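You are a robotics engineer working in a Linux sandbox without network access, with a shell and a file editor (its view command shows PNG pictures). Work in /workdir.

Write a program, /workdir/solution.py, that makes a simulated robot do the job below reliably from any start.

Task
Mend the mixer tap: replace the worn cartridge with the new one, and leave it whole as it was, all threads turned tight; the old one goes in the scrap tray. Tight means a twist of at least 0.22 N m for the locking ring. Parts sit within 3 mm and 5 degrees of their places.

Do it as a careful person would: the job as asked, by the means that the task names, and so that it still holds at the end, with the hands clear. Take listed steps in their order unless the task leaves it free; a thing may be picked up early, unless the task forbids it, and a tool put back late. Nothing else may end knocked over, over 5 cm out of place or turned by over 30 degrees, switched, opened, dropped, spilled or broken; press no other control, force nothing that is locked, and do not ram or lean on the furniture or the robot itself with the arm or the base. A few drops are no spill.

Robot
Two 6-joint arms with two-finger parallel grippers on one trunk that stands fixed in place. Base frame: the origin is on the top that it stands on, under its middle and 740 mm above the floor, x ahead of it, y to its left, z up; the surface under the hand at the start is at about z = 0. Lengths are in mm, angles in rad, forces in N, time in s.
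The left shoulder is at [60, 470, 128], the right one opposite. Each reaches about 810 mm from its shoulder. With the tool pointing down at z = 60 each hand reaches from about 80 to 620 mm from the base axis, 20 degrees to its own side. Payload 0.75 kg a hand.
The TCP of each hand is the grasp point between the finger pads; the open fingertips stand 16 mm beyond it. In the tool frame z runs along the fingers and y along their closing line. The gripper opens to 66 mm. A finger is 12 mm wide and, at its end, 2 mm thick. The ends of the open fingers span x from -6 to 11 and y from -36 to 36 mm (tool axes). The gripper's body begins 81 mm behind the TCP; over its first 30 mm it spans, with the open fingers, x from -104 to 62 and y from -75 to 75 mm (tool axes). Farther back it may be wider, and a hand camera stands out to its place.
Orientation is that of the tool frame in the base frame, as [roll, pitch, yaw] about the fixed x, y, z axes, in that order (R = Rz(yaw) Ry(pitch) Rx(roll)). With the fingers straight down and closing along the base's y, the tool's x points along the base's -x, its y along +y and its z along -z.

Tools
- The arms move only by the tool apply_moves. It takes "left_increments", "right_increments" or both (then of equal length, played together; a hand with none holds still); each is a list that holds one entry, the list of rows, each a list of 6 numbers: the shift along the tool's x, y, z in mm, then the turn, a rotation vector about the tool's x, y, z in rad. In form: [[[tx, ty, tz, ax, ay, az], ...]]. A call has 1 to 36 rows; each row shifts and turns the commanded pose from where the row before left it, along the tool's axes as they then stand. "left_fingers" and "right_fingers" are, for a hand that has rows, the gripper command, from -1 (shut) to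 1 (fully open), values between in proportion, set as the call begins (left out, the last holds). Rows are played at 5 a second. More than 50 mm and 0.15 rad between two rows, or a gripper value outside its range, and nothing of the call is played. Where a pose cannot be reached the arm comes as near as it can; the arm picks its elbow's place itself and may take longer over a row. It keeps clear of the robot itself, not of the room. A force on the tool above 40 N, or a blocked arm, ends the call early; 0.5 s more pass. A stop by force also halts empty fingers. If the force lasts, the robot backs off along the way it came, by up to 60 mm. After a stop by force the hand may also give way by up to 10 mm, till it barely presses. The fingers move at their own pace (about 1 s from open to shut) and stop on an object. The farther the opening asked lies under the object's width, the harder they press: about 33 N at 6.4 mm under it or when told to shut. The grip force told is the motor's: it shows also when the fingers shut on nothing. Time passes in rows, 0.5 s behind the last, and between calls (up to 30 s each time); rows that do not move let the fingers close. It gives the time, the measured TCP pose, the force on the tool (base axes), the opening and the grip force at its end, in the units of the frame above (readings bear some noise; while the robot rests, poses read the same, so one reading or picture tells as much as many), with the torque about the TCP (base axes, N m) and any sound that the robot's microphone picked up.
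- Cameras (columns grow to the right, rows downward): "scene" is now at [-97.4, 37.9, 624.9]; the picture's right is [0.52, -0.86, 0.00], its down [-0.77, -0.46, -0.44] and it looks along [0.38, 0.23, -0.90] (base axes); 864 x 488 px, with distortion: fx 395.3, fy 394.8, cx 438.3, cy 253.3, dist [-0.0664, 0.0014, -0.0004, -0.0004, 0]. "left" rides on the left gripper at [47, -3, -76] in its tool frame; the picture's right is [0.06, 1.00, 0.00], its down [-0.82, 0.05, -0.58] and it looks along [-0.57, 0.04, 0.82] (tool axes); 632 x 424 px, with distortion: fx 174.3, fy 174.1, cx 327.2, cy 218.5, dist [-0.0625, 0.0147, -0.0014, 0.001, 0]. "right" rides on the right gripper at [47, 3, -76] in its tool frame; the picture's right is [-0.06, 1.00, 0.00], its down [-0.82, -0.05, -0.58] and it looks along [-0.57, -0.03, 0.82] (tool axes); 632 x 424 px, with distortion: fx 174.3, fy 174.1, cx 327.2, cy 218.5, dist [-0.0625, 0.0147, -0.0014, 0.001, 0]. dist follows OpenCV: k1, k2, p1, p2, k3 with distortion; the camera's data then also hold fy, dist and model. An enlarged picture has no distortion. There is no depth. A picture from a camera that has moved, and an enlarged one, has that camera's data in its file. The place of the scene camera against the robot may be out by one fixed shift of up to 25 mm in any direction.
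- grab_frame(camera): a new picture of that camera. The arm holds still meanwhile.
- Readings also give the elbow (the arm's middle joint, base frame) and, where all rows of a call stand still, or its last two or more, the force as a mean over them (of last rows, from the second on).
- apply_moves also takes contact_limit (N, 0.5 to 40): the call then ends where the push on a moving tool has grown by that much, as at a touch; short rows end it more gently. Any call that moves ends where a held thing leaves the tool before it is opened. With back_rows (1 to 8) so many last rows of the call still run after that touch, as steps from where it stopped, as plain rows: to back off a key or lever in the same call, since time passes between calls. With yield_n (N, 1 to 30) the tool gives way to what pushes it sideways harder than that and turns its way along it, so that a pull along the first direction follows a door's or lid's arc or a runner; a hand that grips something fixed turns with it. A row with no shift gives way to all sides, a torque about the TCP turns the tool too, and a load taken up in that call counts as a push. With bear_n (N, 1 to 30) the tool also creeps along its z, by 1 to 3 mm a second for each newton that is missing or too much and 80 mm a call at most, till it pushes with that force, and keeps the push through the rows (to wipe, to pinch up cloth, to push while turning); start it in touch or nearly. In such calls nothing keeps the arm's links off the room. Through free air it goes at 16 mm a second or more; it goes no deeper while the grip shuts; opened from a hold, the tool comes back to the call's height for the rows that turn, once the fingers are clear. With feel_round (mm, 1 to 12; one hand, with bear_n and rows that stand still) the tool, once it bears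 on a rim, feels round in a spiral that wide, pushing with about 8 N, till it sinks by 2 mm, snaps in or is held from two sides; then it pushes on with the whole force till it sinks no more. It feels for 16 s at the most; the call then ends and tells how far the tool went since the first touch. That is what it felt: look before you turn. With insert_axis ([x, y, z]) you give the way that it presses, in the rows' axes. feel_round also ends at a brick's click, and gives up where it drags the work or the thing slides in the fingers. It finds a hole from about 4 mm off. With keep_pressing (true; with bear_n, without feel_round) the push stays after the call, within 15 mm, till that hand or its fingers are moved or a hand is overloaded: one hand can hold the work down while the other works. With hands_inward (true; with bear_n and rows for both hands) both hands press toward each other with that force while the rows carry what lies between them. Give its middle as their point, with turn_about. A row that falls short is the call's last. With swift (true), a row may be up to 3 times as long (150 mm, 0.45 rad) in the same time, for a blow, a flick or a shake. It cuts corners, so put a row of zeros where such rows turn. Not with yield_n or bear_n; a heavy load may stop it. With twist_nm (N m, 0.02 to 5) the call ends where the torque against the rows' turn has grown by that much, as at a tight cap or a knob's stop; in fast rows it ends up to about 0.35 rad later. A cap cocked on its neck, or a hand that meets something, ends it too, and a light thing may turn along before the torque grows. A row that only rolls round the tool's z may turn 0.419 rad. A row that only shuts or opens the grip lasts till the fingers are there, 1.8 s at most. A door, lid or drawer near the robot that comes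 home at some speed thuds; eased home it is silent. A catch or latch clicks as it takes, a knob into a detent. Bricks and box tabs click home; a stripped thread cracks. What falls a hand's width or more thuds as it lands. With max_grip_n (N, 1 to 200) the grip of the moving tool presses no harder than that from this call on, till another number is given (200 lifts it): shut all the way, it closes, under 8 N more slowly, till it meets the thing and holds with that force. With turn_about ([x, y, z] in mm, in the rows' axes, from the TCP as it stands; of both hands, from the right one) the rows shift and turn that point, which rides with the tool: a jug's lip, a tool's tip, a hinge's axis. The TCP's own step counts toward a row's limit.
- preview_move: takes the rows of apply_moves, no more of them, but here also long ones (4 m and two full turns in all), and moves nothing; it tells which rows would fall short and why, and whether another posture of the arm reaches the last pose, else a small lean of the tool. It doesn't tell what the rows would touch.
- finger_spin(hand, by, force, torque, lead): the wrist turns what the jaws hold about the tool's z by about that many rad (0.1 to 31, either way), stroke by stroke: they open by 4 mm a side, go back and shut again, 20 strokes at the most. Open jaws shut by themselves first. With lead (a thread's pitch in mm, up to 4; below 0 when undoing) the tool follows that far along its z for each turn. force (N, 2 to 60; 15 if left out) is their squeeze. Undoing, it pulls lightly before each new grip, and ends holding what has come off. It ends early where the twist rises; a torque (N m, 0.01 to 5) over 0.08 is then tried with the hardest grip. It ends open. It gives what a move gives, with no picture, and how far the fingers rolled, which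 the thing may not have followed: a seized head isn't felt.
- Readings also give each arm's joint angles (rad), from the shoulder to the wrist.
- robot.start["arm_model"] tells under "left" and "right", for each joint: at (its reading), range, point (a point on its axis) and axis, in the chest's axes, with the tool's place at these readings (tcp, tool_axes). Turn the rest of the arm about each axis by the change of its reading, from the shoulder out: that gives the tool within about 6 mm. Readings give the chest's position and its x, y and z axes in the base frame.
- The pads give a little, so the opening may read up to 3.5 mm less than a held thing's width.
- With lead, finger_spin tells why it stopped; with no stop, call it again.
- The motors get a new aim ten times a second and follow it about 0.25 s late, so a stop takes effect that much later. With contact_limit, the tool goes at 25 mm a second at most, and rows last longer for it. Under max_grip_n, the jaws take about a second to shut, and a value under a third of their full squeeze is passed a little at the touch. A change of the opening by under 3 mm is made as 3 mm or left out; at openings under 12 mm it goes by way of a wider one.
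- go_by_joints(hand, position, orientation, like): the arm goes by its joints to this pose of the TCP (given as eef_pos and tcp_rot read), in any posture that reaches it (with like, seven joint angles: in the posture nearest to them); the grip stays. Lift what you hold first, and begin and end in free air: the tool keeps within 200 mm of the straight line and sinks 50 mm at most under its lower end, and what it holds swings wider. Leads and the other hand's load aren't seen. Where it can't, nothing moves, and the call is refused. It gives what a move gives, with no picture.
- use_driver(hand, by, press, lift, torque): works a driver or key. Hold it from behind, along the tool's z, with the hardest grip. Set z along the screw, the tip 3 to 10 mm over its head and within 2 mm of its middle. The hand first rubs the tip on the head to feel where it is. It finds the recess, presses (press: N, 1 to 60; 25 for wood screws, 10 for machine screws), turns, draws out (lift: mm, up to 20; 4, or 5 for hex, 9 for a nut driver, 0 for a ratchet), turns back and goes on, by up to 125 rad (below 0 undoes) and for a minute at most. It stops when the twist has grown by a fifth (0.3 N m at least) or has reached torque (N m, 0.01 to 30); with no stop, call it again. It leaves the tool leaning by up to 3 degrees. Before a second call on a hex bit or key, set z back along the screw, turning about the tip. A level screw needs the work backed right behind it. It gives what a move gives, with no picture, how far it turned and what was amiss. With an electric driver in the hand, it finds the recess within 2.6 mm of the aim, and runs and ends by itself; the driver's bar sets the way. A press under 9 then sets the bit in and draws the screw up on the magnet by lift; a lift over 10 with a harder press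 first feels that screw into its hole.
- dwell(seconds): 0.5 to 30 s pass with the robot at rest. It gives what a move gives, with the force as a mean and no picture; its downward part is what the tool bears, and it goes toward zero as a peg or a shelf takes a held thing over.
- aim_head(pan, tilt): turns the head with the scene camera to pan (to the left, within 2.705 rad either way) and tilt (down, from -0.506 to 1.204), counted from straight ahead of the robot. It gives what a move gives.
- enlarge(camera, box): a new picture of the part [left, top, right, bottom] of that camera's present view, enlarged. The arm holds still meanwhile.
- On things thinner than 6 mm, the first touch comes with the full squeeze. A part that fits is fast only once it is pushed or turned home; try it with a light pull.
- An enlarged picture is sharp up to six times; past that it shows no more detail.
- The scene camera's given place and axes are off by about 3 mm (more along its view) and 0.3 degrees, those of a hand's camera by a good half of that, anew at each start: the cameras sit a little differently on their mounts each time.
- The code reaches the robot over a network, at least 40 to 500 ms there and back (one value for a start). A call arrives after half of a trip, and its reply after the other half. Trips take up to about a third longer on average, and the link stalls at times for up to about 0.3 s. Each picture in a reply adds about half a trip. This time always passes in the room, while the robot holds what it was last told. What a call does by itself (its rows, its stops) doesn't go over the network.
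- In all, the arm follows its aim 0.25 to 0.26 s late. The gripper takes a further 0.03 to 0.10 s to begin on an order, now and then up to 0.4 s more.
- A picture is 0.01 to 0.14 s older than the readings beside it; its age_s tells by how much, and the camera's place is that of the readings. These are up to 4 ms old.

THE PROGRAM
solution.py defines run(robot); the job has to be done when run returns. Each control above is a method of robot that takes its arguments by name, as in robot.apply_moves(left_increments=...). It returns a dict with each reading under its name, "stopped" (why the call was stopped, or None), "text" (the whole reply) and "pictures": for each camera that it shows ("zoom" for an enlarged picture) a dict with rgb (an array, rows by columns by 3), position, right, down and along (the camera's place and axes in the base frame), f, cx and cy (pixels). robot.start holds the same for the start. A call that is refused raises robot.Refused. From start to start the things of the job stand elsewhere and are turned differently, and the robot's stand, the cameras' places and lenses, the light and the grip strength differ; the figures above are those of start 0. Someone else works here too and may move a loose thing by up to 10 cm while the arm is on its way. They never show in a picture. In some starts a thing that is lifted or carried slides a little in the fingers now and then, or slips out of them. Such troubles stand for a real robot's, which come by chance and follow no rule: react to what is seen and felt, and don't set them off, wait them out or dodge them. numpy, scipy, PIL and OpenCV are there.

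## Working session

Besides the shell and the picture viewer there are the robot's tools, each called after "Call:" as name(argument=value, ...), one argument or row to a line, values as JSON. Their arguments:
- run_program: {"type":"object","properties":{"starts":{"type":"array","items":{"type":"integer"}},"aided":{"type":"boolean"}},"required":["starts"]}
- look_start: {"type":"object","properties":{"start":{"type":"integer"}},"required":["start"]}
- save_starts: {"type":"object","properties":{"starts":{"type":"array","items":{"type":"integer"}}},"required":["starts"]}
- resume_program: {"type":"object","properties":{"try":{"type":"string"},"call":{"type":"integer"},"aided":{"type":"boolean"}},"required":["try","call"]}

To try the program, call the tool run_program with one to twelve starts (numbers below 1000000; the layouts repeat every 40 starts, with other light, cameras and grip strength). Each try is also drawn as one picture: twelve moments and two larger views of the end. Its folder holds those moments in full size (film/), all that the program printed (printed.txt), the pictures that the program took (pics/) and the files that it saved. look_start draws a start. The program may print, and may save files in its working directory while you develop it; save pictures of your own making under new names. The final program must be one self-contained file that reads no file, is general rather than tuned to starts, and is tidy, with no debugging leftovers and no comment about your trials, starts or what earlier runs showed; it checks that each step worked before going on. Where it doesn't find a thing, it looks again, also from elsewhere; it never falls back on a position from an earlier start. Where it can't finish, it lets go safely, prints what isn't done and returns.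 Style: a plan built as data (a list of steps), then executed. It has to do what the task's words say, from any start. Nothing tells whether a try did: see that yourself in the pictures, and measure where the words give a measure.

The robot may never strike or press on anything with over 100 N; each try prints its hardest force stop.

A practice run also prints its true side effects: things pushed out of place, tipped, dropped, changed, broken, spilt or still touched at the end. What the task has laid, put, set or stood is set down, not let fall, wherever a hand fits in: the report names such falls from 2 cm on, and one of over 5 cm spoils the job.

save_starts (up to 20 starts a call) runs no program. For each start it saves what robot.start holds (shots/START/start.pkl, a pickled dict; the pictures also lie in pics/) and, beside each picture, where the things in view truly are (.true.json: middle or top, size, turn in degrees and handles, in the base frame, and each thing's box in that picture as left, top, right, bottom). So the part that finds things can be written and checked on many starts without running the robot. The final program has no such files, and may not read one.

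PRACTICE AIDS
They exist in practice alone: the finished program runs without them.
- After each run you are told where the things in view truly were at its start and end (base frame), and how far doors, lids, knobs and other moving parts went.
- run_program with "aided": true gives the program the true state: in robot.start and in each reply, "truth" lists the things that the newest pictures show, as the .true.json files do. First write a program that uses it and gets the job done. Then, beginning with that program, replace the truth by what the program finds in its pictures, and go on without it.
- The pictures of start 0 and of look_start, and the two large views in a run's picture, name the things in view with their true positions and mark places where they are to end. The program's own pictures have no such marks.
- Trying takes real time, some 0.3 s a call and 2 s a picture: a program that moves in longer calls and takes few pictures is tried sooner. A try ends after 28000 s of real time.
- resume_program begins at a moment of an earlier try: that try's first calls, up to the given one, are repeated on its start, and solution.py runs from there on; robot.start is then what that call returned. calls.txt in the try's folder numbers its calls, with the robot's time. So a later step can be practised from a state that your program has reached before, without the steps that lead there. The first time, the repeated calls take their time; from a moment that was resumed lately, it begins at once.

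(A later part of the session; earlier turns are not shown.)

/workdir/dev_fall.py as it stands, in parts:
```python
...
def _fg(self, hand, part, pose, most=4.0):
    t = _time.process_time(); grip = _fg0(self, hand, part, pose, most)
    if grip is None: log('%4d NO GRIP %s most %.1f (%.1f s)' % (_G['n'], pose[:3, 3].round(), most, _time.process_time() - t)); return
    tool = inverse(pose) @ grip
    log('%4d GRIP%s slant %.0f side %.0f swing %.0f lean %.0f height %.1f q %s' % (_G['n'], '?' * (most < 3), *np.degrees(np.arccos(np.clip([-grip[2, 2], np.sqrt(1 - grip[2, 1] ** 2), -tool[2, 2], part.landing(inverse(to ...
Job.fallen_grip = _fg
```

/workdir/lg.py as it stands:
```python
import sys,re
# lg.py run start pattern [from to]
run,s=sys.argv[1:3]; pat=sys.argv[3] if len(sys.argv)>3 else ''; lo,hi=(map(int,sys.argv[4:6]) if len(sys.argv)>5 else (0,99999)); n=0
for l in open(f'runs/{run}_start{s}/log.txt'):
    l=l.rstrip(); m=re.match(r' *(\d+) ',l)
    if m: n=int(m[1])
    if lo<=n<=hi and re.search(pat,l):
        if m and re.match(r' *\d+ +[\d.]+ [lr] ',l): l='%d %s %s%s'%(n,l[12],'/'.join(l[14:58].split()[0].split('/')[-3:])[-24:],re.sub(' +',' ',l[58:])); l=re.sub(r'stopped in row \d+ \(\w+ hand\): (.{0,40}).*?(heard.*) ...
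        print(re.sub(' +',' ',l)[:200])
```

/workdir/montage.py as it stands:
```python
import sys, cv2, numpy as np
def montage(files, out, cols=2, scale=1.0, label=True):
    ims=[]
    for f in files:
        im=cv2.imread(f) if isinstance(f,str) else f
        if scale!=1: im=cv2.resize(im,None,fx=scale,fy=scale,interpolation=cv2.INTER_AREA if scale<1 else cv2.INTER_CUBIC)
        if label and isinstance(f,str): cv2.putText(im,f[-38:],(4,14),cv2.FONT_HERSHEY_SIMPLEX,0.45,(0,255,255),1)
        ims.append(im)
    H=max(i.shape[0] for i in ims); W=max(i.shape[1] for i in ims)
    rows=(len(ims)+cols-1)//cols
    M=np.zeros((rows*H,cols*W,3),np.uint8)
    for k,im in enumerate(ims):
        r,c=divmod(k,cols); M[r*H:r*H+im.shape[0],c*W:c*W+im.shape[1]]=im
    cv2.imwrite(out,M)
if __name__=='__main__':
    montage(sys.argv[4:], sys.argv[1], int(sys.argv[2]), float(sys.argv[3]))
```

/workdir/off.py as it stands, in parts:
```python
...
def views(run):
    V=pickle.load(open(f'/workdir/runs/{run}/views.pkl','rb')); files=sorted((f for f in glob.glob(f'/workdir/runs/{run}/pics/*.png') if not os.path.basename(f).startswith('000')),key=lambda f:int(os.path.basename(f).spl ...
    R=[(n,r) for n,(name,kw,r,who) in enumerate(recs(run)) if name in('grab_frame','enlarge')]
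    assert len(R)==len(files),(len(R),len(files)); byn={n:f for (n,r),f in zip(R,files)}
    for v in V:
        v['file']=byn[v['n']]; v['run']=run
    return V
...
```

```bash
cd /workdir && sed -i "s/'?' \* (most < 3)/'?' * int(most < 3)/" dev_fall.py && python3 lg.py 031 96 '' 60 215 | cut -c1-150 | grep -v "picture" | tail -100
```

```text
61 l grasp/lower/nudge p -0.3 0.6 180.4 tilt 0.1 q6-0.27 F 6.2-26.6 7.5 tw-0.05 w 65.9
62 l grasp/lower/nudge p -0.2 -0.7 176.8 tilt 0.1 q6-0.27 F 4.6-25.7 7.9 tw-0.04 w 65.9
63 l rip_on_tap/grasp/fingers p -0.7 0.3 176.1 tilt 0.2 q6-0.27 F 1.7 -6.3 1.0 tw 0.01 w 42.9
64 l ake_off/pull_loose/press p -0.7 0.3 176.0 tilt 0.2 q6-0.27 F 2.9-11.5 -5.8 tw-0.01 w 42.9
65 l ake_off/pull_loose/press p -0.8 0.3 176.0 tilt 0.2 q6-0.27 F 0.5 -0.8 -12.0 tw-0.03 w 42.9
66 l ake_off/pull_loose/press p -1.6 -0.1 181.9 tilt 0.8 q6-0.27 F -0.3 6.0 -9.6 tw-0.01 w 42.9 heard: pop
67 l take_off/move/follow p -1.6 -0.3 207.1 tilt 0.1 q6-0.27 F -4.0 19.8 -10.0 tw 0.01 w 42.9
 68 MATCH remove/take_off/check_hold lever share 1.00 at [167.5 -39. 182.4] off [-1.1 0.5 -3. ] turn [ 0.1 4.9 -0.1] held [-0.3 -0.2 24.7] (0.1 s)
77 l carry/travel/follow p -78.7 192.5 53.6 tilt 4.8 q6-1.10 F -2.7 -1.4 5.0 tw-0.06 w 42.9
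 78 MATCH remove/put_aside/carry/check_hold lever share 1.00 at [-78.3 192.5 26.5] off [-1.4 -0.3 -2.5] turn [0. 3.8 0.9] held [-1.9 0.1 27.1] (0.1 s)
79 l set_down/move/follow p -79.0 191.8 37.9 tilt 8.7 q6-1.03 F 6.4 9.4 -0.1 tw-0.05 w 42.9
80 l set_down/settle/nudge p -82.8 189.7 37.1 tilt 8.8 q6-1.02 F 5.8 8.6 0.8 tw-0.03 w 42.9
81 l set_down/lower/nudge p -81.7 190.1 34.5 tilt 8.4 q6-1.03 F -2.8 -1.8 4.7 tw 0.06 w 42.9
82 l set_down/lower/nudge p -81.9 190.4 31.9 tilt 8.4 q6-1.02 F -0.7 -2.5 5.0 tw-0.04 w 42.9
83 l set_down/lower/nudge p -81.9 190.5 29.5 tilt 8.6 q6-1.02 F -0.2 -1.4 3.5 tw-0.00 w 42.9
84 l set_down/lower/nudge p -81.5 189.4 27.2 tilt 8.7 q6-1.02 F -1.6 -3.1 4.9 tw-0.04 w 42.9
85 l set_down/lower/nudge p -81.6 189.9 26.3 tilt 8.8 q6-1.02 F 0.0 -2.3 10.6 tw-0.04 w 42.9
86 l set_down/lower/nudge p -81.6 189.9 26.1 tilt 8.7 q6-1.02 F 0.1 -1.9 18.4 tw-0.03 w 42.9
87 l put_aside/set_down/press p -81.7 189.9 26.1 tilt 8.7 q6-1.02 F 1.4 3.0 -2.6 tw-0.03 w 42.9
88 l set_down/let_go/fingers p -81.7 189.6 26.3 tilt 8.7 q6-1.02 F 1.6 3.0 -1.9 tw-0.07 w 64.0
89 l let_go/move/follow p -89.5 190.8 75.1 tilt 8.7 q6-1.03 F 2.3 1.1 -8.2 tw 0.05 w 64.0
90 l crew/grip_on_tap/fingers p -90.1 191.6 75.9 tilt 8.8 q6-1.03 F -3.0 -1.6 0.4 tw 0.00 w 64.0
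92 l see_on_tap/travel/follow p -0.6 1.7 186.0 tilt 0.3 q6-2.70 F 5.2-27.0 7.7 tw 0.03 w 64.0
 93 MATCH remove/take_off/unscrew/grip_on_tap/see_on_tap locking ring share 0.77 seat [ 1. 1.1 -0.3] turn [-0.5 0.6 -0. ] (0.1 s)
94 l grasp/settle/nudge p -0.4 1.9 177.0 tilt 0.4 q6-2.70 F 4.9-25.8 7.1 tw-0.00 w 64.0
95 l grasp/settle/nudge p 0.4 -0.2 177.1 tilt 0.5 q6-2.70 F 2.7-14.0 1.1 tw-0.02 w 64.0
96 l grasp/lower/nudge p 0.3 0.6 172.8 tilt 0.1 q6-2.70 F -0.4 -0.4 3.3 tw-0.02 w 64.0
97 l grasp/lower/nudge p -0.2 -0.8 168.9 tilt 0.2 q6-2.70 F 0.8 -6.3 6.7 tw-0.04 w 64.0
98 l grasp/lower/nudge p -0.9 -0.0 162.3 tilt 0.1 q6-2.70 F 5.4-24.6 5.8 tw-0.02 w 64.0
99 l grasp/lower/nudge p -0.2 0.3 159.1 tilt 0.1 q6-2.70 F 5.1-25.3 5.8 tw-0.03 w 64.0
100 l grasp/lower/nudge p 0.2 0.2 154.8 tilt 0.2 q6-2.70 F 6.6-25.2 4.8 tw 0.00 w 64.0
101 l grasp/lower/nudge p 0.1 -0.2 149.6 tilt 0.4 q6-2.70 F 1.1 -1.6 4.7 tw-0.04 w 64.0
102 l rip_on_tap/grasp/fingers p -0.1 -0.0 148.0 tilt 0.4 q6-2.70 F -1.6 7.4 -2.8 tw-0.14 w 52.7
103 l take_off/unscrew/roll p 1.3 -0.3 148.7 tilt 0.6 q6-0.91 F 1.1 -1.1 -0.2 tw 0.07 w 52.4
104 l take_off/unscrew/roll p 1.3 1.1 149.0 tilt 0.6 q6 0.87 F -2.3 9.2 -3.7 tw 0.05 w 52.4
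105 l take_off/unscrew/roll p -0.5 0.6 149.2 tilt 0.3 q6 2.66 F 0.7 2.0 -2.1 tw 0.11 w 52.4
106 l crew/take_new_hold/press p -0.5 0.6 149.2 tilt 0.3 q6 2.66 F -0.4 -1.4 0.0 tw-0.10 w 52.4
107 l ew/take_new_hold/fingers p -0.2 0.7 149.2 tilt 0.3 q6 2.65 F 0.2 0.2 -3.1 tw-0.05 w 65.9
108 l screw/take_new_hold/roll p -0.5 1.6 149.2 tilt 0.4 q6-2.68 F 2.4-10.5 2.6 tw-0.02 w 65.9
109 l ke_new_hold/settle/nudge p 0.7 1.2 151.3 tilt 0.4 q6-2.71 F -1.5 3.1 -8.3 tw-0.04 w 65.9
110 l ke_new_hold/settle/nudge p -0.3 -0.6 152.8 tilt 0.3 q6-2.70 F 0.6 -2.6 -3.9 tw 0.08 w 65.9
111 l ew/take_new_hold/fingers p -0.7 -0.5 153.3 tilt 0.5 q6-2.70 F 0.4 -3.3 0.8 tw 0.00 w 51.3
112 l take_off/unscrew/roll p 1.9 -0.8 154.1 tilt 0.4 q6-0.92 F 2.2 -3.1 4.2 tw 0.12 w 51.3
113 l take_off/unscrew/roll p 1.4 1.9 154.4 tilt 0.2 q6 0.88 F 2.4-17.1 4.8 tw 0.09 w 51.3
114 l take_off/unscrew/roll p -0.9 0.7 154.6 tilt 0.7 q6 2.67 F 5.2-22.3 6.1 tw 0.02 w 51.3
115 l crew/take_new_hold/press p -1.0 0.8 154.7 tilt 0.7 q6 2.67 F -0.8 4.4 -6.8 tw 0.02 w 51.3
116 l ew/take_new_hold/fingers p -1.2 0.4 154.6 tilt 0.9 q6 2.66 F 3.0-12.1 4.4 tw 0.06 w 65.9
117 l screw/take_new_hold/roll p 0.2 0.9 154.4 tilt 0.5 q6-2.69 F -0.4 1.2 -1.1 tw 0.00 w 65.9
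118 l ew/take_new_hold/fingers p 0.4 -0.0 154.4 tilt 0.5 q6-2.69 F 2.5 -8.8 3.1 tw 0.02 w 51.6
119 l take_off/unscrew/roll p 1.4 0.3 154.7 tilt 0.5 q6-0.91 F 1.3 -6.9 2.9 tw 0.07 w 51.6
120 l take_off/unscrew/roll p 0.9 1.1 155.5 tilt 0.7 q6 0.88 F 1.2 -6.4 0.7 tw 0.05 w 51.6
121 l take_off/unscrew/roll p -0.1 0.6 155.5 tilt 1.1 q6 2.66 F 0.7 3.4 -4.7 tw 0.06 w 51.6
122 l crew/take_new_hold/press p -0.1 0.6 155.5 tilt 1.0 q6 2.67 F 5.6-21.1 8.7 tw-0.05 w 51.6
123 l ew/take_new_hold/fingers p -0.3 0.8 153.9 tilt 1.0 q6 2.66 F 3.4-17.8 5.4 tw-0.01 w 65.9
124 l screw/take_new_hold/roll p 0.1 0.8 154.1 tilt 0.9 q6-2.69 F -0.1 2.8 -2.4 tw-0.01 w 65.9
125 l ke_new_hold/settle/nudge p 1.0 0.7 154.7 tilt 0.1 q6-2.70 F -5.7 22.3 -7.1 tw-0.05 w 65.9
126 l ke_new_hold/settle/nudge p -0.8 -1.0 154.0 tilt 0.2 q6-2.71 F -4.1 21.3 -5.5 tw-0.01 w 65.9
127 l ke_new_hold/settle/nudge p 0.2 0.1 154.6 tilt 0.3 q6-2.70 F -4.4 18.1 -5.8 tw 0.02 w 65.9
128 l ew/take_new_hold/fingers p 0.4 -0.1 154.6 tilt 0.3 q6-2.70 F 1.5 -8.0 1.5 tw 0.01 w 52.7
129 l take_off/unscrew/roll p 1.9 -0.5 155.0 tilt 0.7 q6-0.91 F 0.3 -0.6 0.7 tw 0.08 w 52.1
130 l take_off/unscrew/roll p 1.5 1.8 155.6 tilt 0.7 q6 0.88 F -2.5 4.9 -4.1 tw 0.00 w 52.1
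131 l take_off/unscrew/roll p -0.5 0.5 156.1 tilt 0.3 q6 2.67 F 0.6 -0.6 -5.1 tw 0.05 w 52.1
132 l unscrew/move/follow p -0.9 0.4 166.5 tilt 0.4 q6 2.67 F -4.3 21.0 -8.9 tw-0.03 w 52.1
133 l take_off/move/follow p -0.0 0.0 192.9 tilt 0.1 q6 2.67 F -0.9 6.0 0.0 tw-0.00 w 8.6 STOP the held thing left the tool; the comman 
134 l follow/feel_hold/fingers p -0.1 0.0 192.9 tilt 0.1 q6 2.67 F 0.4 -2.6 -0.3 tw 0.00 w 8.6
135 l take_off/move/follow p 0.1 0.4 213.7 tilt 0.5 q6 2.67 F -5.4 25.5 -12.5 tw-0.01 w 8.6
 136 MATCH remove/take_off/check_hold locking ring share 0.33 none (0.2 s)
137 l k_hold/feel_hold/fingers p 0.2 0.7 215.0 tilt 0.7 q6 2.67 F 4.5-23.2 8.9 tw-0.02 w 8.6
 138 MATCH remove/take_off/check_hold locking ring share 0.38 none (0.2 s)
139 l k_hold/feel_hold/fingers p 0.1 0.7 214.8 tilt 0.7 q6 2.67 F -0.9 4.0 -6.4 tw-0.00 w 8.6
148 l carry/travel/follow p 323.2 264.2 70.6 tilt 3.1 q6 2.39 F -2.2 1.8 31.2 tw 0.01 w 9.2
 149 MATCH remove/put_aside/carry/check_hold locking ring share 0.30 none (0.2 s)
150 l k_hold/feel_hold/fingers p 322.1 262.3 69.6 tilt 3.9 q6 2.38 F 5.5 -3.8 -0.8 tw 0.05 w 8.6
 151 MATCH remove/put_aside/carry/check_hold locking ring share 0.31 none (0.2 s)
152 l k_hold/feel_hold/fingers p 321.4 260.5 69.7 tilt 4.5 q6 2.37 F 7.9 -6.4 3.3 tw 0.02 w 8.6
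153 l set_down/move/follow p 323.4 257.4 68.9 tilt 6.1 q6 2.38 F -5.9 2.3 -0.9 tw-0.13 w 8.6 STOP the force on the tool passed its limit a 
 153 TROUBLE remove/put_aside/set_down/settle: the left hand is not where it should be
154 l free_hands/fingers p 323.0 258.4 68.6 tilt 5.8 q6 2.38 F -5.1 4.4 -4.0 tw-0.01 w 8.6
155 l free_hands/move/follow p 319.2 263.4 126.1 tilt 5.8 q6 2.38 F -0.4 0.2 -9.9 tw-0.06 w 8.4
162 l carry/travel/follow p 323.3 266.7 69.5 tilt 1.4 q6 2.40 F -3.4 3.5 -4.0 tw 0.01 w 8.6 STOP the force on the tool passed its limit a 
 162 TROUBLE free_hands/put_aside/carry/travel: the left arm was stopped on its way (stopped in row 15 (left hand): the force on the tool passed its l
169 l carry/travel/follow p 324.6 266.2 69.3 tilt 2.2 q6 2.40 F -4.7 3.5 -3.0 tw-0.02 w 8.6 STOP the force on the tool passed its limit a 
 169 TROUBLE remove/put_aside/carry/travel: the left arm was stopped on its way (stopped in row 17 (left hand): the force on the tool passed its limit
170 l free_hands/fingers p 324.1 266.2 69.3 tilt 2.1 q6 2.41 F 2.9 -1.1 -0.3 tw 0.03 w 8.6
171 l free_hands/move/follow p 321.6 267.2 128.2 tilt 2.1 q6 2.40 F -0.3 -0.1 -9.5 tw-0.01 w 8.6
178 l carry/travel/follow p 324.6 265.5 69.4 tilt 2.3 q6 2.41 F -0.2 0.4 -1.5 tw 0.01 w 8.6 STOP the force on the tool passed its limit a 
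 178 TROUBLE free_hands/put_aside/carry/travel: the left arm was stopped on its way (stopped in row 15 (left hand): the force on the tool passed its l
185 l carry/travel/follow p 324.3 266.0 69.0 tilt 2.1 q6 2.40 F 1.1 -0.7 -1.4 tw 0.00 w 8.6 STOP the force on the tool passed its limit a 
 185 TROUBLE remove/put_aside/carry/travel: the left arm was stopped on its way (stopped in row 17 (left hand): the force on the tool passed its limit
186 l free_hands/fingers p 323.4 265.6 69.2 tilt 2.0 q6 2.40 F -1.5 0.1 -3.7 tw 0.07 w 8.6
187 l free_hands/move/follow p 322.0 266.7 127.7 tilt 2.1 q6 2.40 F 0.0 1.0 -9.8 tw 0.00 w 8.4
194 l carry/travel/follow p 324.5 266.1 69.0 tilt 2.1 q6 2.40 F -0.4 0.9 -2.1 tw-0.03 w 8.6 STOP the force on the tool passed its limit a 
 194 TROUBLE free_hands/put_aside/carry/travel: the left arm was stopped on its way (stopped in row 15 (left hand): the force on the tool passed its l
201 l carry/travel/follow p 319.6 270.3 69.2 tilt 0.3 q6 2.40 F -2.7 3.2 -1.7 tw-0.09 w 8.6 STOP the force on the tool passed its limit a 
 201 TROUBLE remove/put_aside/carry/travel: the left arm was stopped on its way (stopped in row 17 (left hand): the force on the tool passed its limit
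202 l free_hands/fingers p 318.5 270.7 69.5 tilt 0.4 q6 2.41 F -4.7 4.1 -6.0 tw 0.06 w 8.6
203 l free_hands/move/follow p 319.2 269.4 128.8 tilt 0.9 q6 2.40 F -1.0 0.1 -9.8 tw 0.02 w 8.4
212 l carry/travel/follow p 284.2 388.0 69.0 tilt 1.9 q6 2.00 F 1.3 0.4 -2.1 tw-0.02 w 8.6 STOP the force on the tool passed its limit a 
 212 TROUBLE free_hands/put_aside/carry/travel: the left arm was stopped on its way (stopped in row 19 (left hand): the force on the tool passed its l
214 l finish/withdraw/follow p 300.0 435.2 325.0 tilt 0.4 q6 0.10 F -4.2 0.7 -8.6 tw-0.07 w 8.6
```

View /workdir/runs/031_start96/film.png

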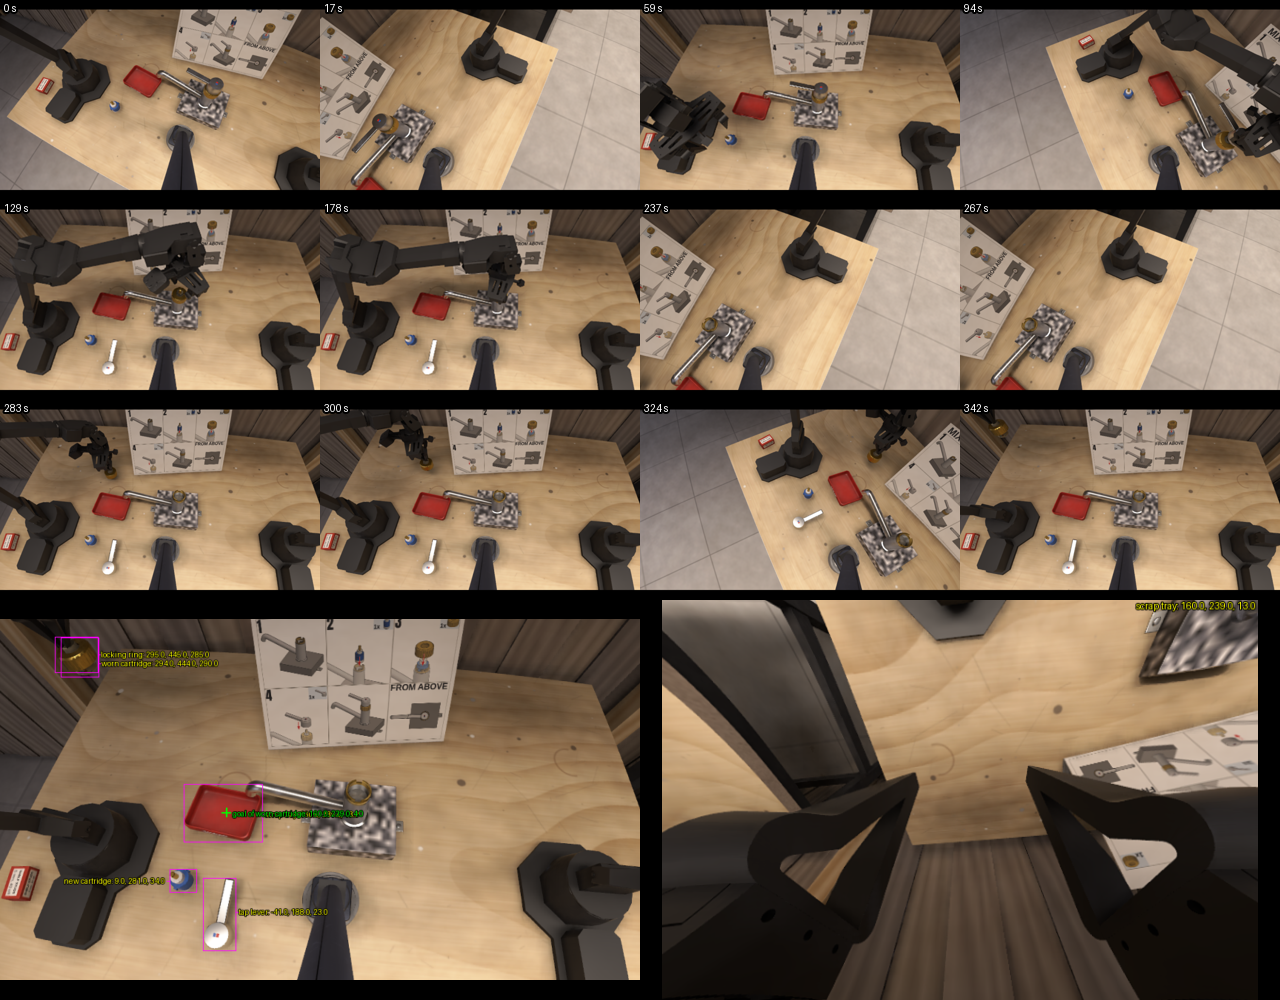

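```bash
cd /workdir && python3 lg.py 031 56 'TROUBLE|STOP|SEEN|GRIP|LIKELY|MATCH.*worn' | cut -c1-200 | head -30; python3 lg.py 031 95 'TROUBLE|STOP|SEEN|GRIP|LIKELY' | cut -c1-200 | head -50
```

```text
 151 MATCH scrap_worn/fetch/take_off/pull_loose/grip_on_tap/see_on_tap worn cartridge share 0.73 seat [-0.9 -0.6 1.3] turn [-0.1 -0.1 0.2] (0.2 s)
 165 MATCH scrap_worn/fetch/take_off/check_hold worn cartridge share 0.48 none (0.3 s)
 167 MATCH scrap_worn/fetch/take_off/check_hold worn cartridge share 0.37 none (0.3 s)
 172 TROUBLE scrap_worn/carry/travel/follow/feel_hold: the worn cartridge slipped out
 177 MATCH scrap_worn/is_on_tap/see_on_tap worn cartridge share 0.29 none (0.1 s)
 180 MATCH scrap_worn/is_on_tap/see_on_tap worn cartridge share 0.34 none (0.2 s)
 188 LIKELY worn cartridge [204. 14. 58.] [150. -4. 58.] [205. -6. 58.] [168. -36. 160.] TRUE [180.99 -38.51 163. ] 33
 199 SEEN3 left worn cartridge near [204. 14. 58.] score 0.00 at [231. 21. 70.] tilt 114 low 37.4 err [ 20. 57. -108.] TRUE [181. -39. 163.] 33 (1 s)
 217 SEEN3 right worn cartridge near [204. 14. 58.] score -0.30 at [209. 23. 58.] tilt 59 low 42.6 err [ 1. 52. -88.] TRUE [181. -39. 163.] 33 (1 s)
 233 SEEN3 left worn cartridge near [150. -4. 58.] score 0.05 at [126. -23. 54.] tilt 55 low 39.8 err [-34. -2. -89.] TRUE [181. -39. 163.] 33 (1 s)
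 249 SEEN3 right worn cartridge near [150. -4. 58.] score -0.17 at [206. -19. 88.] tilt 122 low 48.5 err [ -2. 7. -93.] TRUE [181. -39. 163.] 33 (1 s)
 263 SEEN3 left worn cartridge near [205. -6. 58.] score -0.31 at [216. -14. 47.] tilt 14 low 42.3 err [ 43. 23. -83.] TRUE [181. -39. 163.] 33 (1 s)
 278 SEEN3 right worn cartridge near [205. -6. 58.] score -0.21 at [199. 53. 77.] tilt 127 low 33.5 err [ 15. 64. -106.] TRUE [181. -39. 163.] 33 (1 s)
 294 SEEN3 left worn cartridge near [168. -36. 160.] score 0.53 at [162. -32. 133.] tilt 34 low 123.6 err [-1. 2. -1.] TRUE [181. -39. 163.] 33 (1 s)
 294 NO GRIP [162. -32. 133.] most 4.0 (0.2 s)
 309 SEEN3 right worn cartridge near [168. -36. 160.] score 0.50 at [168. -25. 131.] tilt 31 low 122.0 err [ 4. 9. -3.] TRUE [181. -39. 163.] 33 (1 s)
 309 NO GRIP [168. -25. 131.] most 4.0 (0.1 s)
 309 TROUBLE scrap_worn/stand_up: the worn cartridge has fallen where it cannot be seen or reached
 316 MATCH scrap_worn/is_on_tap/see_on_tap worn cartridge share 0.28 none (0.1 s)
 319 MATCH scrap_worn/is_on_tap/see_on_tap worn cartridge share 0.26 none (0.1 s)
 327 LIKELY worn cartridge [204. 14. 58.] [152. -23. 58.] [207. -30. 58.] [168. -36. 160.] TRUE [180.99 -38.51 163. ] 33
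 338 SEEN3 left worn cartridge near [204. 14. 58.] score -0.13 at [235. 61. 64.] tilt 103 low 38.6 err [ 21. 101. -107.] TRUE [181. -39. 163.] 33 (1 s)
 353 SEEN3 right worn cartridge near [204. 14. 58.] score -0.32 at [257. 36. 51.] tilt 92 low 32.7 err [ 42. 75. -113.] TRUE [181. -39. 163.] 33 (1 s)
 369 SEEN3 left worn cartridge near [152. -23. 58.] score -0.02 at [145. -75. 66.] tilt 107 low 38.7 err [ -26. -5. -107.] TRUE [181. -39. 163.] 33 (1 s)
 384 SEEN3 right worn cartridge near [152. -23. 58.] score -0.13 at [159. -48. 53.] tilt 28 low 44.4 err [-23. 6. -80.] TRUE [181. -39. 163.] 33 (1 s)
 400 SEEN3 left worn cartridge near [207. -30. 58.] score -0.10 at [184. -30. 46.] tilt 29 low 37.5 err [-13. 9. -87.] TRUE [181. -39. 163.] 33 (1 s)
 413 SEEN3 right worn cartridge near [207. -30. 58.] score -0.50 at [190. -40. 42.] tilt 13 low 37.6 err [ 2. 3. -88.] TRUE [181. -39. 163.] 33 (1 s)
 429 SEEN3 left worn cartridge near [168. -36. 160.] score 0.53 at [164. -32. 134.] tilt 32 low 124.6 err [ 0. 2. -0.] TRUE [181. -39. 163.] 33 (1 s)
 429 NO GRIP [164. -32. 134.] most 4.0 (0.2 s)
 444 SEEN3 right worn cartridge near [168. -36. 160.] score 0.20 at [170. -25. 130.] tilt 27 low 122.2 err [ 4. 9. -2.] TRUE [181. -39. 163.] 33 (1 s)
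 54 TROUBLE remove/take_off/move/follow/feel_hold: the lever slipped out
 70 LIKELY lever [ 41. 118. 58.] [113. 123. 58.] [ 67. 167. 58.] [104. 203. 58.] [ 80. 179. 160.] TRUE [ 76.8 129.65 150. ] 59
 83 SEEN3 left lever near [ 41. 118. 58.] score -0.12 at [ 52. 194. 76.] tilt 40 low 45.0 err [-22. 21. -81.] TRUE [ 77. 130. 150.] 59 (1 s)
 88 TROUBLE remove/stand_up/see_fallen/over/way_to/route: the right arm cannot reach there
 101 SEEN3 right lever near [ 41. 118. 58.] score -0.16 at [ 61. 149. 57.] tilt 56 low 40.1 err [-22. -4. -56.] TRUE [ 77. 130. 150.] 59 (1 s)
 114 SEEN3 left lever near [113. 123. 58.] score 0.06 at [ 92. 120. 56.] tilt 55 low 39.0 err [ 4. -34. -59.] TRUE [ 77. 130. 150.] 59 (1 s)
 130 SEEN3 right lever near [113. 123. 58.] score 0.28 at [150. 105. 67.] tilt 90 low 46.1 err [ 53. 14. -85.] TRUE [ 77. 130. 150.] 59 (1 s)
 145 SEEN3 left lever near [ 67. 167. 58.] score -0.08 at [ 15. 120. 80.] tilt 54 low 40.2 err [-44. 30. -81.] TRUE [ 77. 130. 150.] 59 (1 s)
 158 SEEN3 left lever near [104. 203. 58.] score -0.13 at [ 51. 213. 85.] tilt 55 low 42.9 err [ 12. 102. -77.] TRUE [ 77. 130. 150.] 59 (1 s)
 171 SEEN3 left lever near [ 80. 179. 160.] score 0.07 at [ 70. 172. 182.] tilt 173 low 145.2 err [-7. 2. 15.] TRUE [ 77. 130. 150.] 59 (1 s)
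 171 TROUBLE remove/stand_up: the lever has fallen where it cannot be seen or reached
 186 LIKELY lever [ 36. 123. 58.] [113. 123. 58.] [ 67. 167. 58.] [104. 203. 58.] [ 80. 179. 160.] TRUE [ 76.8 129.65 150. ] 59
 199 SEEN3 left lever near [ 36. 123. 58.] score 0.05 at [ 25. 184. 83.] tilt 62 low 33.2 err [-33. 17. -82.] TRUE [ 77. 130. 150.] 59 (1 s)
 202 TROUBLE remove/stand_up/see_fallen/over/way_to/route: the right arm cannot reach there
 215 SEEN3 right lever near [ 36. 123. 58.] score -0.27 at [ 36. 120. 137.] tilt 115 low 47.8 err [-46. 243. 85.] TRUE [ 89. -98. 16.] 174 (1 s)
 228 SEEN3 left lever near [113. 123. 58.] score 0.04 at [ 84. 146. 55.] tilt 51 low 39.0 err [-11. 218. 74.] TRUE [ 89. -98. 16.] 174 (1 s)
 244 SEEN3 right lever near [113. 123. 58.] score 0.24 at [150. 111. 68.] tilt 91 low 46.1 err [ 40. 249. 51.] TRUE [ 89. -98. 16.] 174 (1 s)
 259 SEEN3 left lever near [ 67. 167. 58.] score 0.05 at [ 6. 151. 45.] tilt 1 low 44.5 err [-58. 278. 51.] TRUE [ 89. -98. 16.] 174 (1 s)
 272 SEEN3 left lever near [104. 203. 58.] score 0.08 at [131. 135. 66.] tilt 82 low 45.3 err [ 17. 269. 52.] TRUE [ 89. -98. 16.] 174 (1 s)
 285 SEEN3 left lever near [ 80. 179. 160.] score 0.20 at [ 75. 177. 136.] tilt 1 low 135.0 err [-19. 237. 142.] TRUE [ 89. -98. 16.] 174 (1 s)
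 285 TROUBLE remove/stand_up: the lever has fallen where it cannot be seen or reached
 300 LIKELY lever [ 18. 123. 58.] [ 75. -73. 18.] [ 94. -141. 18.] [ 67. 167. 58.] [104. 203. 58.] [ 80. 179. 160.] TRUE [ 88.8 -98.35 16. ] 174
 313 SEEN3 left lever near [ 18. 123. 58.] score -0.01 at [ -2. 121. 67.] tilt 88 low 46.9 err [-68. 182. 49.] TRUE [ 89. -98. 16.] 174 (1 s)
 329 SEEN3 right lever near [ 18. 123. 58.] score 0.10 at [ 37. 122. 135.] tilt 135 low 35.4 err [-62. 222. 76.] TRUE [ 89. -98. 16.] 174 (1 s)
 345 SEEN3 left lever near [ 75. -73. 18.] score 0.34 at [ 92. -52. 41.] tilt 135 low 1.9 err [3. 5. 9.] TRUE [ 89. -98. 16.] 174 (1 s)
 345 TROUBLE remove/stand_up/turn_over/close_in/fallen_grip/gets_to/way_to/route: the left arm cannot reach there
 347 GRIP slant 42 side 42 swing 166 lean 180 height 2.2 q [1.26 0.83 1.09 0.68 1.5 2.68]
 350 SEEN4 left lever near [ 85. -82. 18.] score 0.31 at [ 92. -61. 40.] tilt 136 low 0.9 err [ 2. -3. 7.] TRUE [ 89. -98. 16.] 174 (1 s)
 350 TROUBLE remove/stand_up/turn_over/close_in: the lever is no longer where it was seen
```

View /workdir/runs/031_start56/film.png

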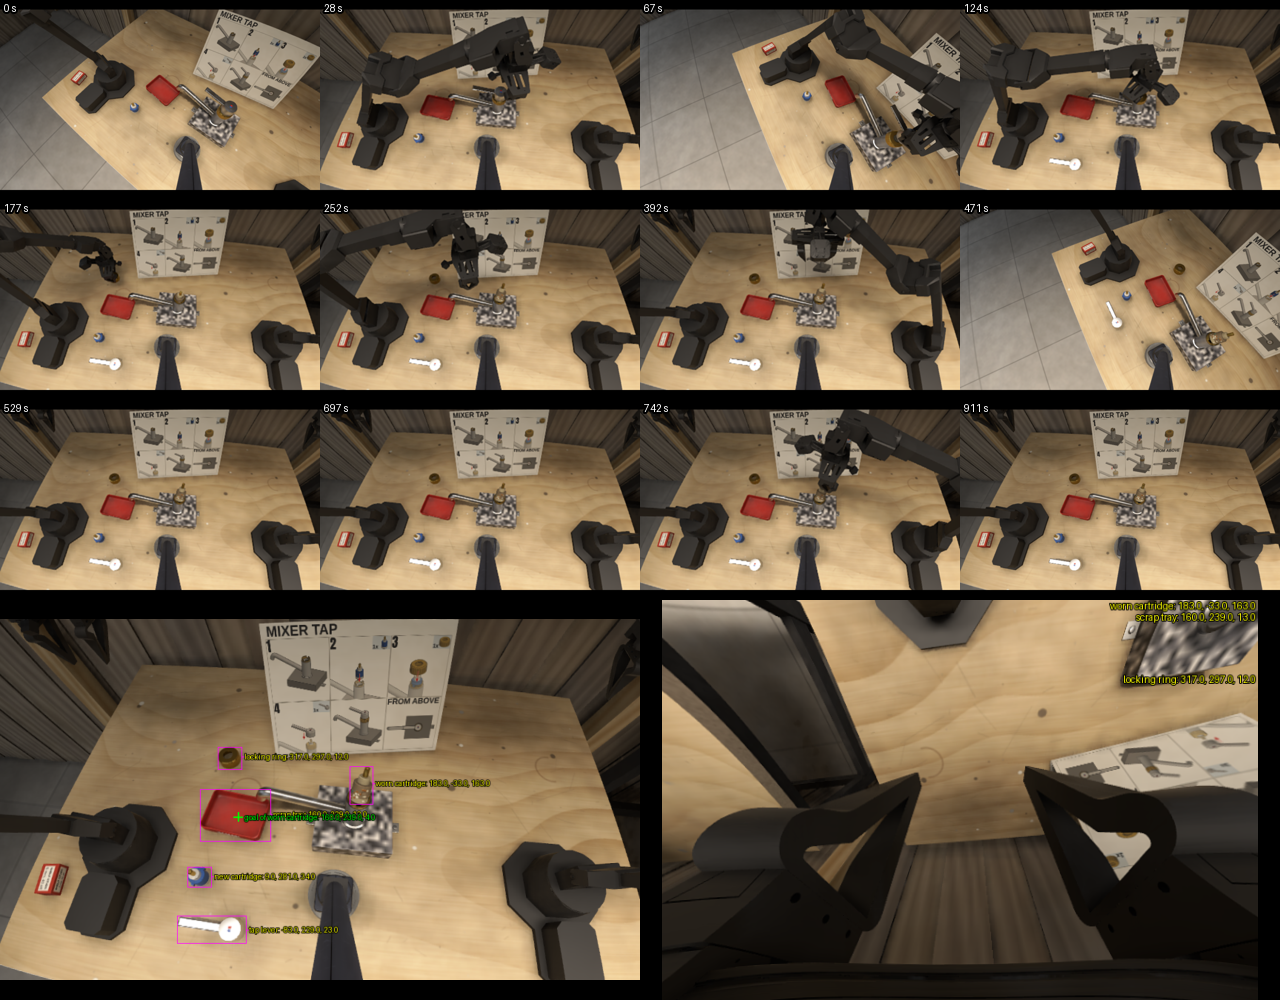

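```bash
cd /workdir && python3 lg.py 031 95 '' 48 72 | cut -c1-150; python3 lg.py 031 95 '' 198 216 | cut -c1-150; cat > t1.py <<'E'
from off import *
V=views('031_start95'); ims=[]
for v in V:
    if v['n'] in (58,61,63,66,68,70) or 160<v['n']<172 or 200<v['n']<216:
        a=cv2.imread(v['file']); a=cv2.resize(a,(500,330)); cv2.putText(a,'%d %s'%(v['n'],v['side']),(4,16),0,0.6,(0,255,255),1); ims.append(a)
ims+= [ims[0]*0]*(-len(ims)%3)
cv2.imwrite('v/h.png',np.vstack([np.hstack(ims[k:k+3]) for k in range(0,len(ims),3)]))
E
python3 t1.py; grep -c "slipped out" runs/0[12][0-9]_*/printed.txt runs/031*/printed.txt | grep -v ":0" | grep -v "02[5-8]_"
```

```text
48 l grasp/lower/nudge p -0.2 0.3 178.3 tilt 0.1 q6-0.03 F 1.3 -1.5 5.8 tw 0.01 w 65.9
49 l rip_on_tap/grasp/fingers p 0.3 0.2 178.1 tilt 0.1 q6-0.03 F -0.3 -0.3 -0.1 tw-0.03 w 43.1
50 l ake_off/pull_loose/press p 0.3 0.2 178.1 tilt 0.1 q6-0.03 F 1.3 -0.5 -9.4 tw 0.01 w 43.1
51 l ake_off/pull_loose/press p 0.6 0.2 180.4 tilt 0.6 q6-0.03 F 0.8 -0.1 -5.2 tw-0.02 w 43.1 heard: pop
52 l ake_off/pull_loose/press p 1.1 0.1 182.5 tilt 0.9 q6-0.03 F 0.0 1.1 -9.0 tw-0.02 w 43.1
53 l take_off/move/follow p 1.0 0.7 212.0 tilt 0.1 q6-0.03 F -0.1 -1.1 1.8 tw-0.02 w 0.0 STOP the held thing left the tool; the comman 
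54 l follow/feel_hold/fingers p 1.0 -0.2 211.9 tilt 0.3 q6-0.03 F -0.2 -2.0 -2.2 tw-0.03 w 0.0
 54 TROUBLE remove/take_off/move/follow/feel_hold: the lever slipped out
55 l free_hands/fingers p 1.1 -1.4 212.2 tilt 0.9 q6-0.03 F -0.6 -1.5 -1.4 tw-0.04 w 0.0
56 l remove/is_on_tap/fingers p 1.3 -2.4 212.4 tilt 1.5 q6-0.04 F -0.2 -0.4 -3.1 tw-0.03 w 64.2
58 l is_on_tap/travel/follow p 0.9 -1.3 236.3 tilt 0.9 q6-0.01 F -0.3 2.1 -6.0 tw 0.04 w 64.2
 59 picture left remove/is_on_tap/see_on_tap
 59 MATCH remove/is_on_tap/see_on_tap lever share 0.00 none (0.0 s)
61 l see_on_tap/travel/follow p 0.8 -0.8 229.5 tilt 0.8 q6-1.01 F -0.9 -1.1 -0.3 tw-0.04 w 64.2
 62 picture left remove/is_on_tap/see_on_tap
 62 MATCH remove/is_on_tap/see_on_tap lever share 0.00 none (0.0 s)
64 l finish/withdraw/follow p 298.5 437.0 326.1 tilt 1.3 q6 0.18 F -5.5 0.3 -9.7 tw 0.02 w 64.2
 66 picture scene remove/stand_up/likely_places/survey
 68 picture scene remove/stand_up/likely_places/survey
 70 picture scene remove/stand_up/likely_places/survey
TRAY 3 True (array([ 195.25, -147.5 ]), 85)
 70 LIKELY lever [ 41. 118. 58.] [113. 123. 58.] [ 67. 167. 58.] [104. 203. 58.] [ 80. 179. 160.] TRUE [ 76.8 129.65 150. ] 59
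71 l nd_up/see_fallen/fingers p 299.2 438.0 327.1 tilt 2.7 q6 0.16 F 2.5 -1.6 4.1 tw-0.05 w 64.2
198 l see_fallen/travel/follow p 20.7 -33.6 234.6 tilt 0.7 q6 2.09 F 0.8 3.5 -3.0 tw 0.01 w 64.2
 199 picture left remove/stand_up/see_fallen/add
 199 SEEN3 left lever near [ 36. 123. 58.] score 0.05 at [ 25. 184. 83.] tilt 62 low 33.2 err [-33. 17. -82.] TRUE [ 77. 130. 150.] 59 (1 s)
201 l use/withdraw/follow p 298.1 437.5 327.5 tilt 1.2 q6 0.18 F -7.4 -0.3 -8.8 tw-0.07 w 64.2
202 r nd_up/see_fallen/fingers p 298.2 -435.5 327.7 tilt 0.0 q6 0.14 F 6.2 1.0 6.3 tw-0.04 w 65.9
 202 TROUBLE remove/stand_up/see_fallen/over/way_to/route: the right arm cannot reach there
206 r see_fallen/travel/follow p 101.7 129.4 232.1 tilt21.1 q6-2.10 F -1.4-17.8 -6.9 tw 0.03 w 65.9
 207 picture right remove/stand_up/see_fallen/add
210 r see_fallen/travel/follow p 101.7 131.7 213.2 tilt19.5 q6-0.00 F 1.3 27.9 8.6 tw-0.02 w 65.9
 211 picture right remove/stand_up/see_fallen/add
214 r see_fallen/travel/follow p 142.9 81.3 224.1 tilt 9.2 q6 2.09 F 2.4 20.5 8.8 tw-0.04 w 65.9
 215 picture right remove/stand_up/see_fallen/add
 215 SEEN3 right lever near [ 36. 123. 58.] score -0.27 at [ 36. 120. 137.] tilt 115 low 47.8 err [-46. 243. 85.] TRUE [ 89. -98. 16.] 174 (1 s)
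runs/021_start44/printed.txt:1
runs/022_start80/printed.txt:1
runs/023_start121/printed.txt:1
runs/031_start122/printed.txt:1
runs/031_start178/printed.txt:1
runs/031_start56/printed.txt:1
runs/031_start95/printed.txt:1
```

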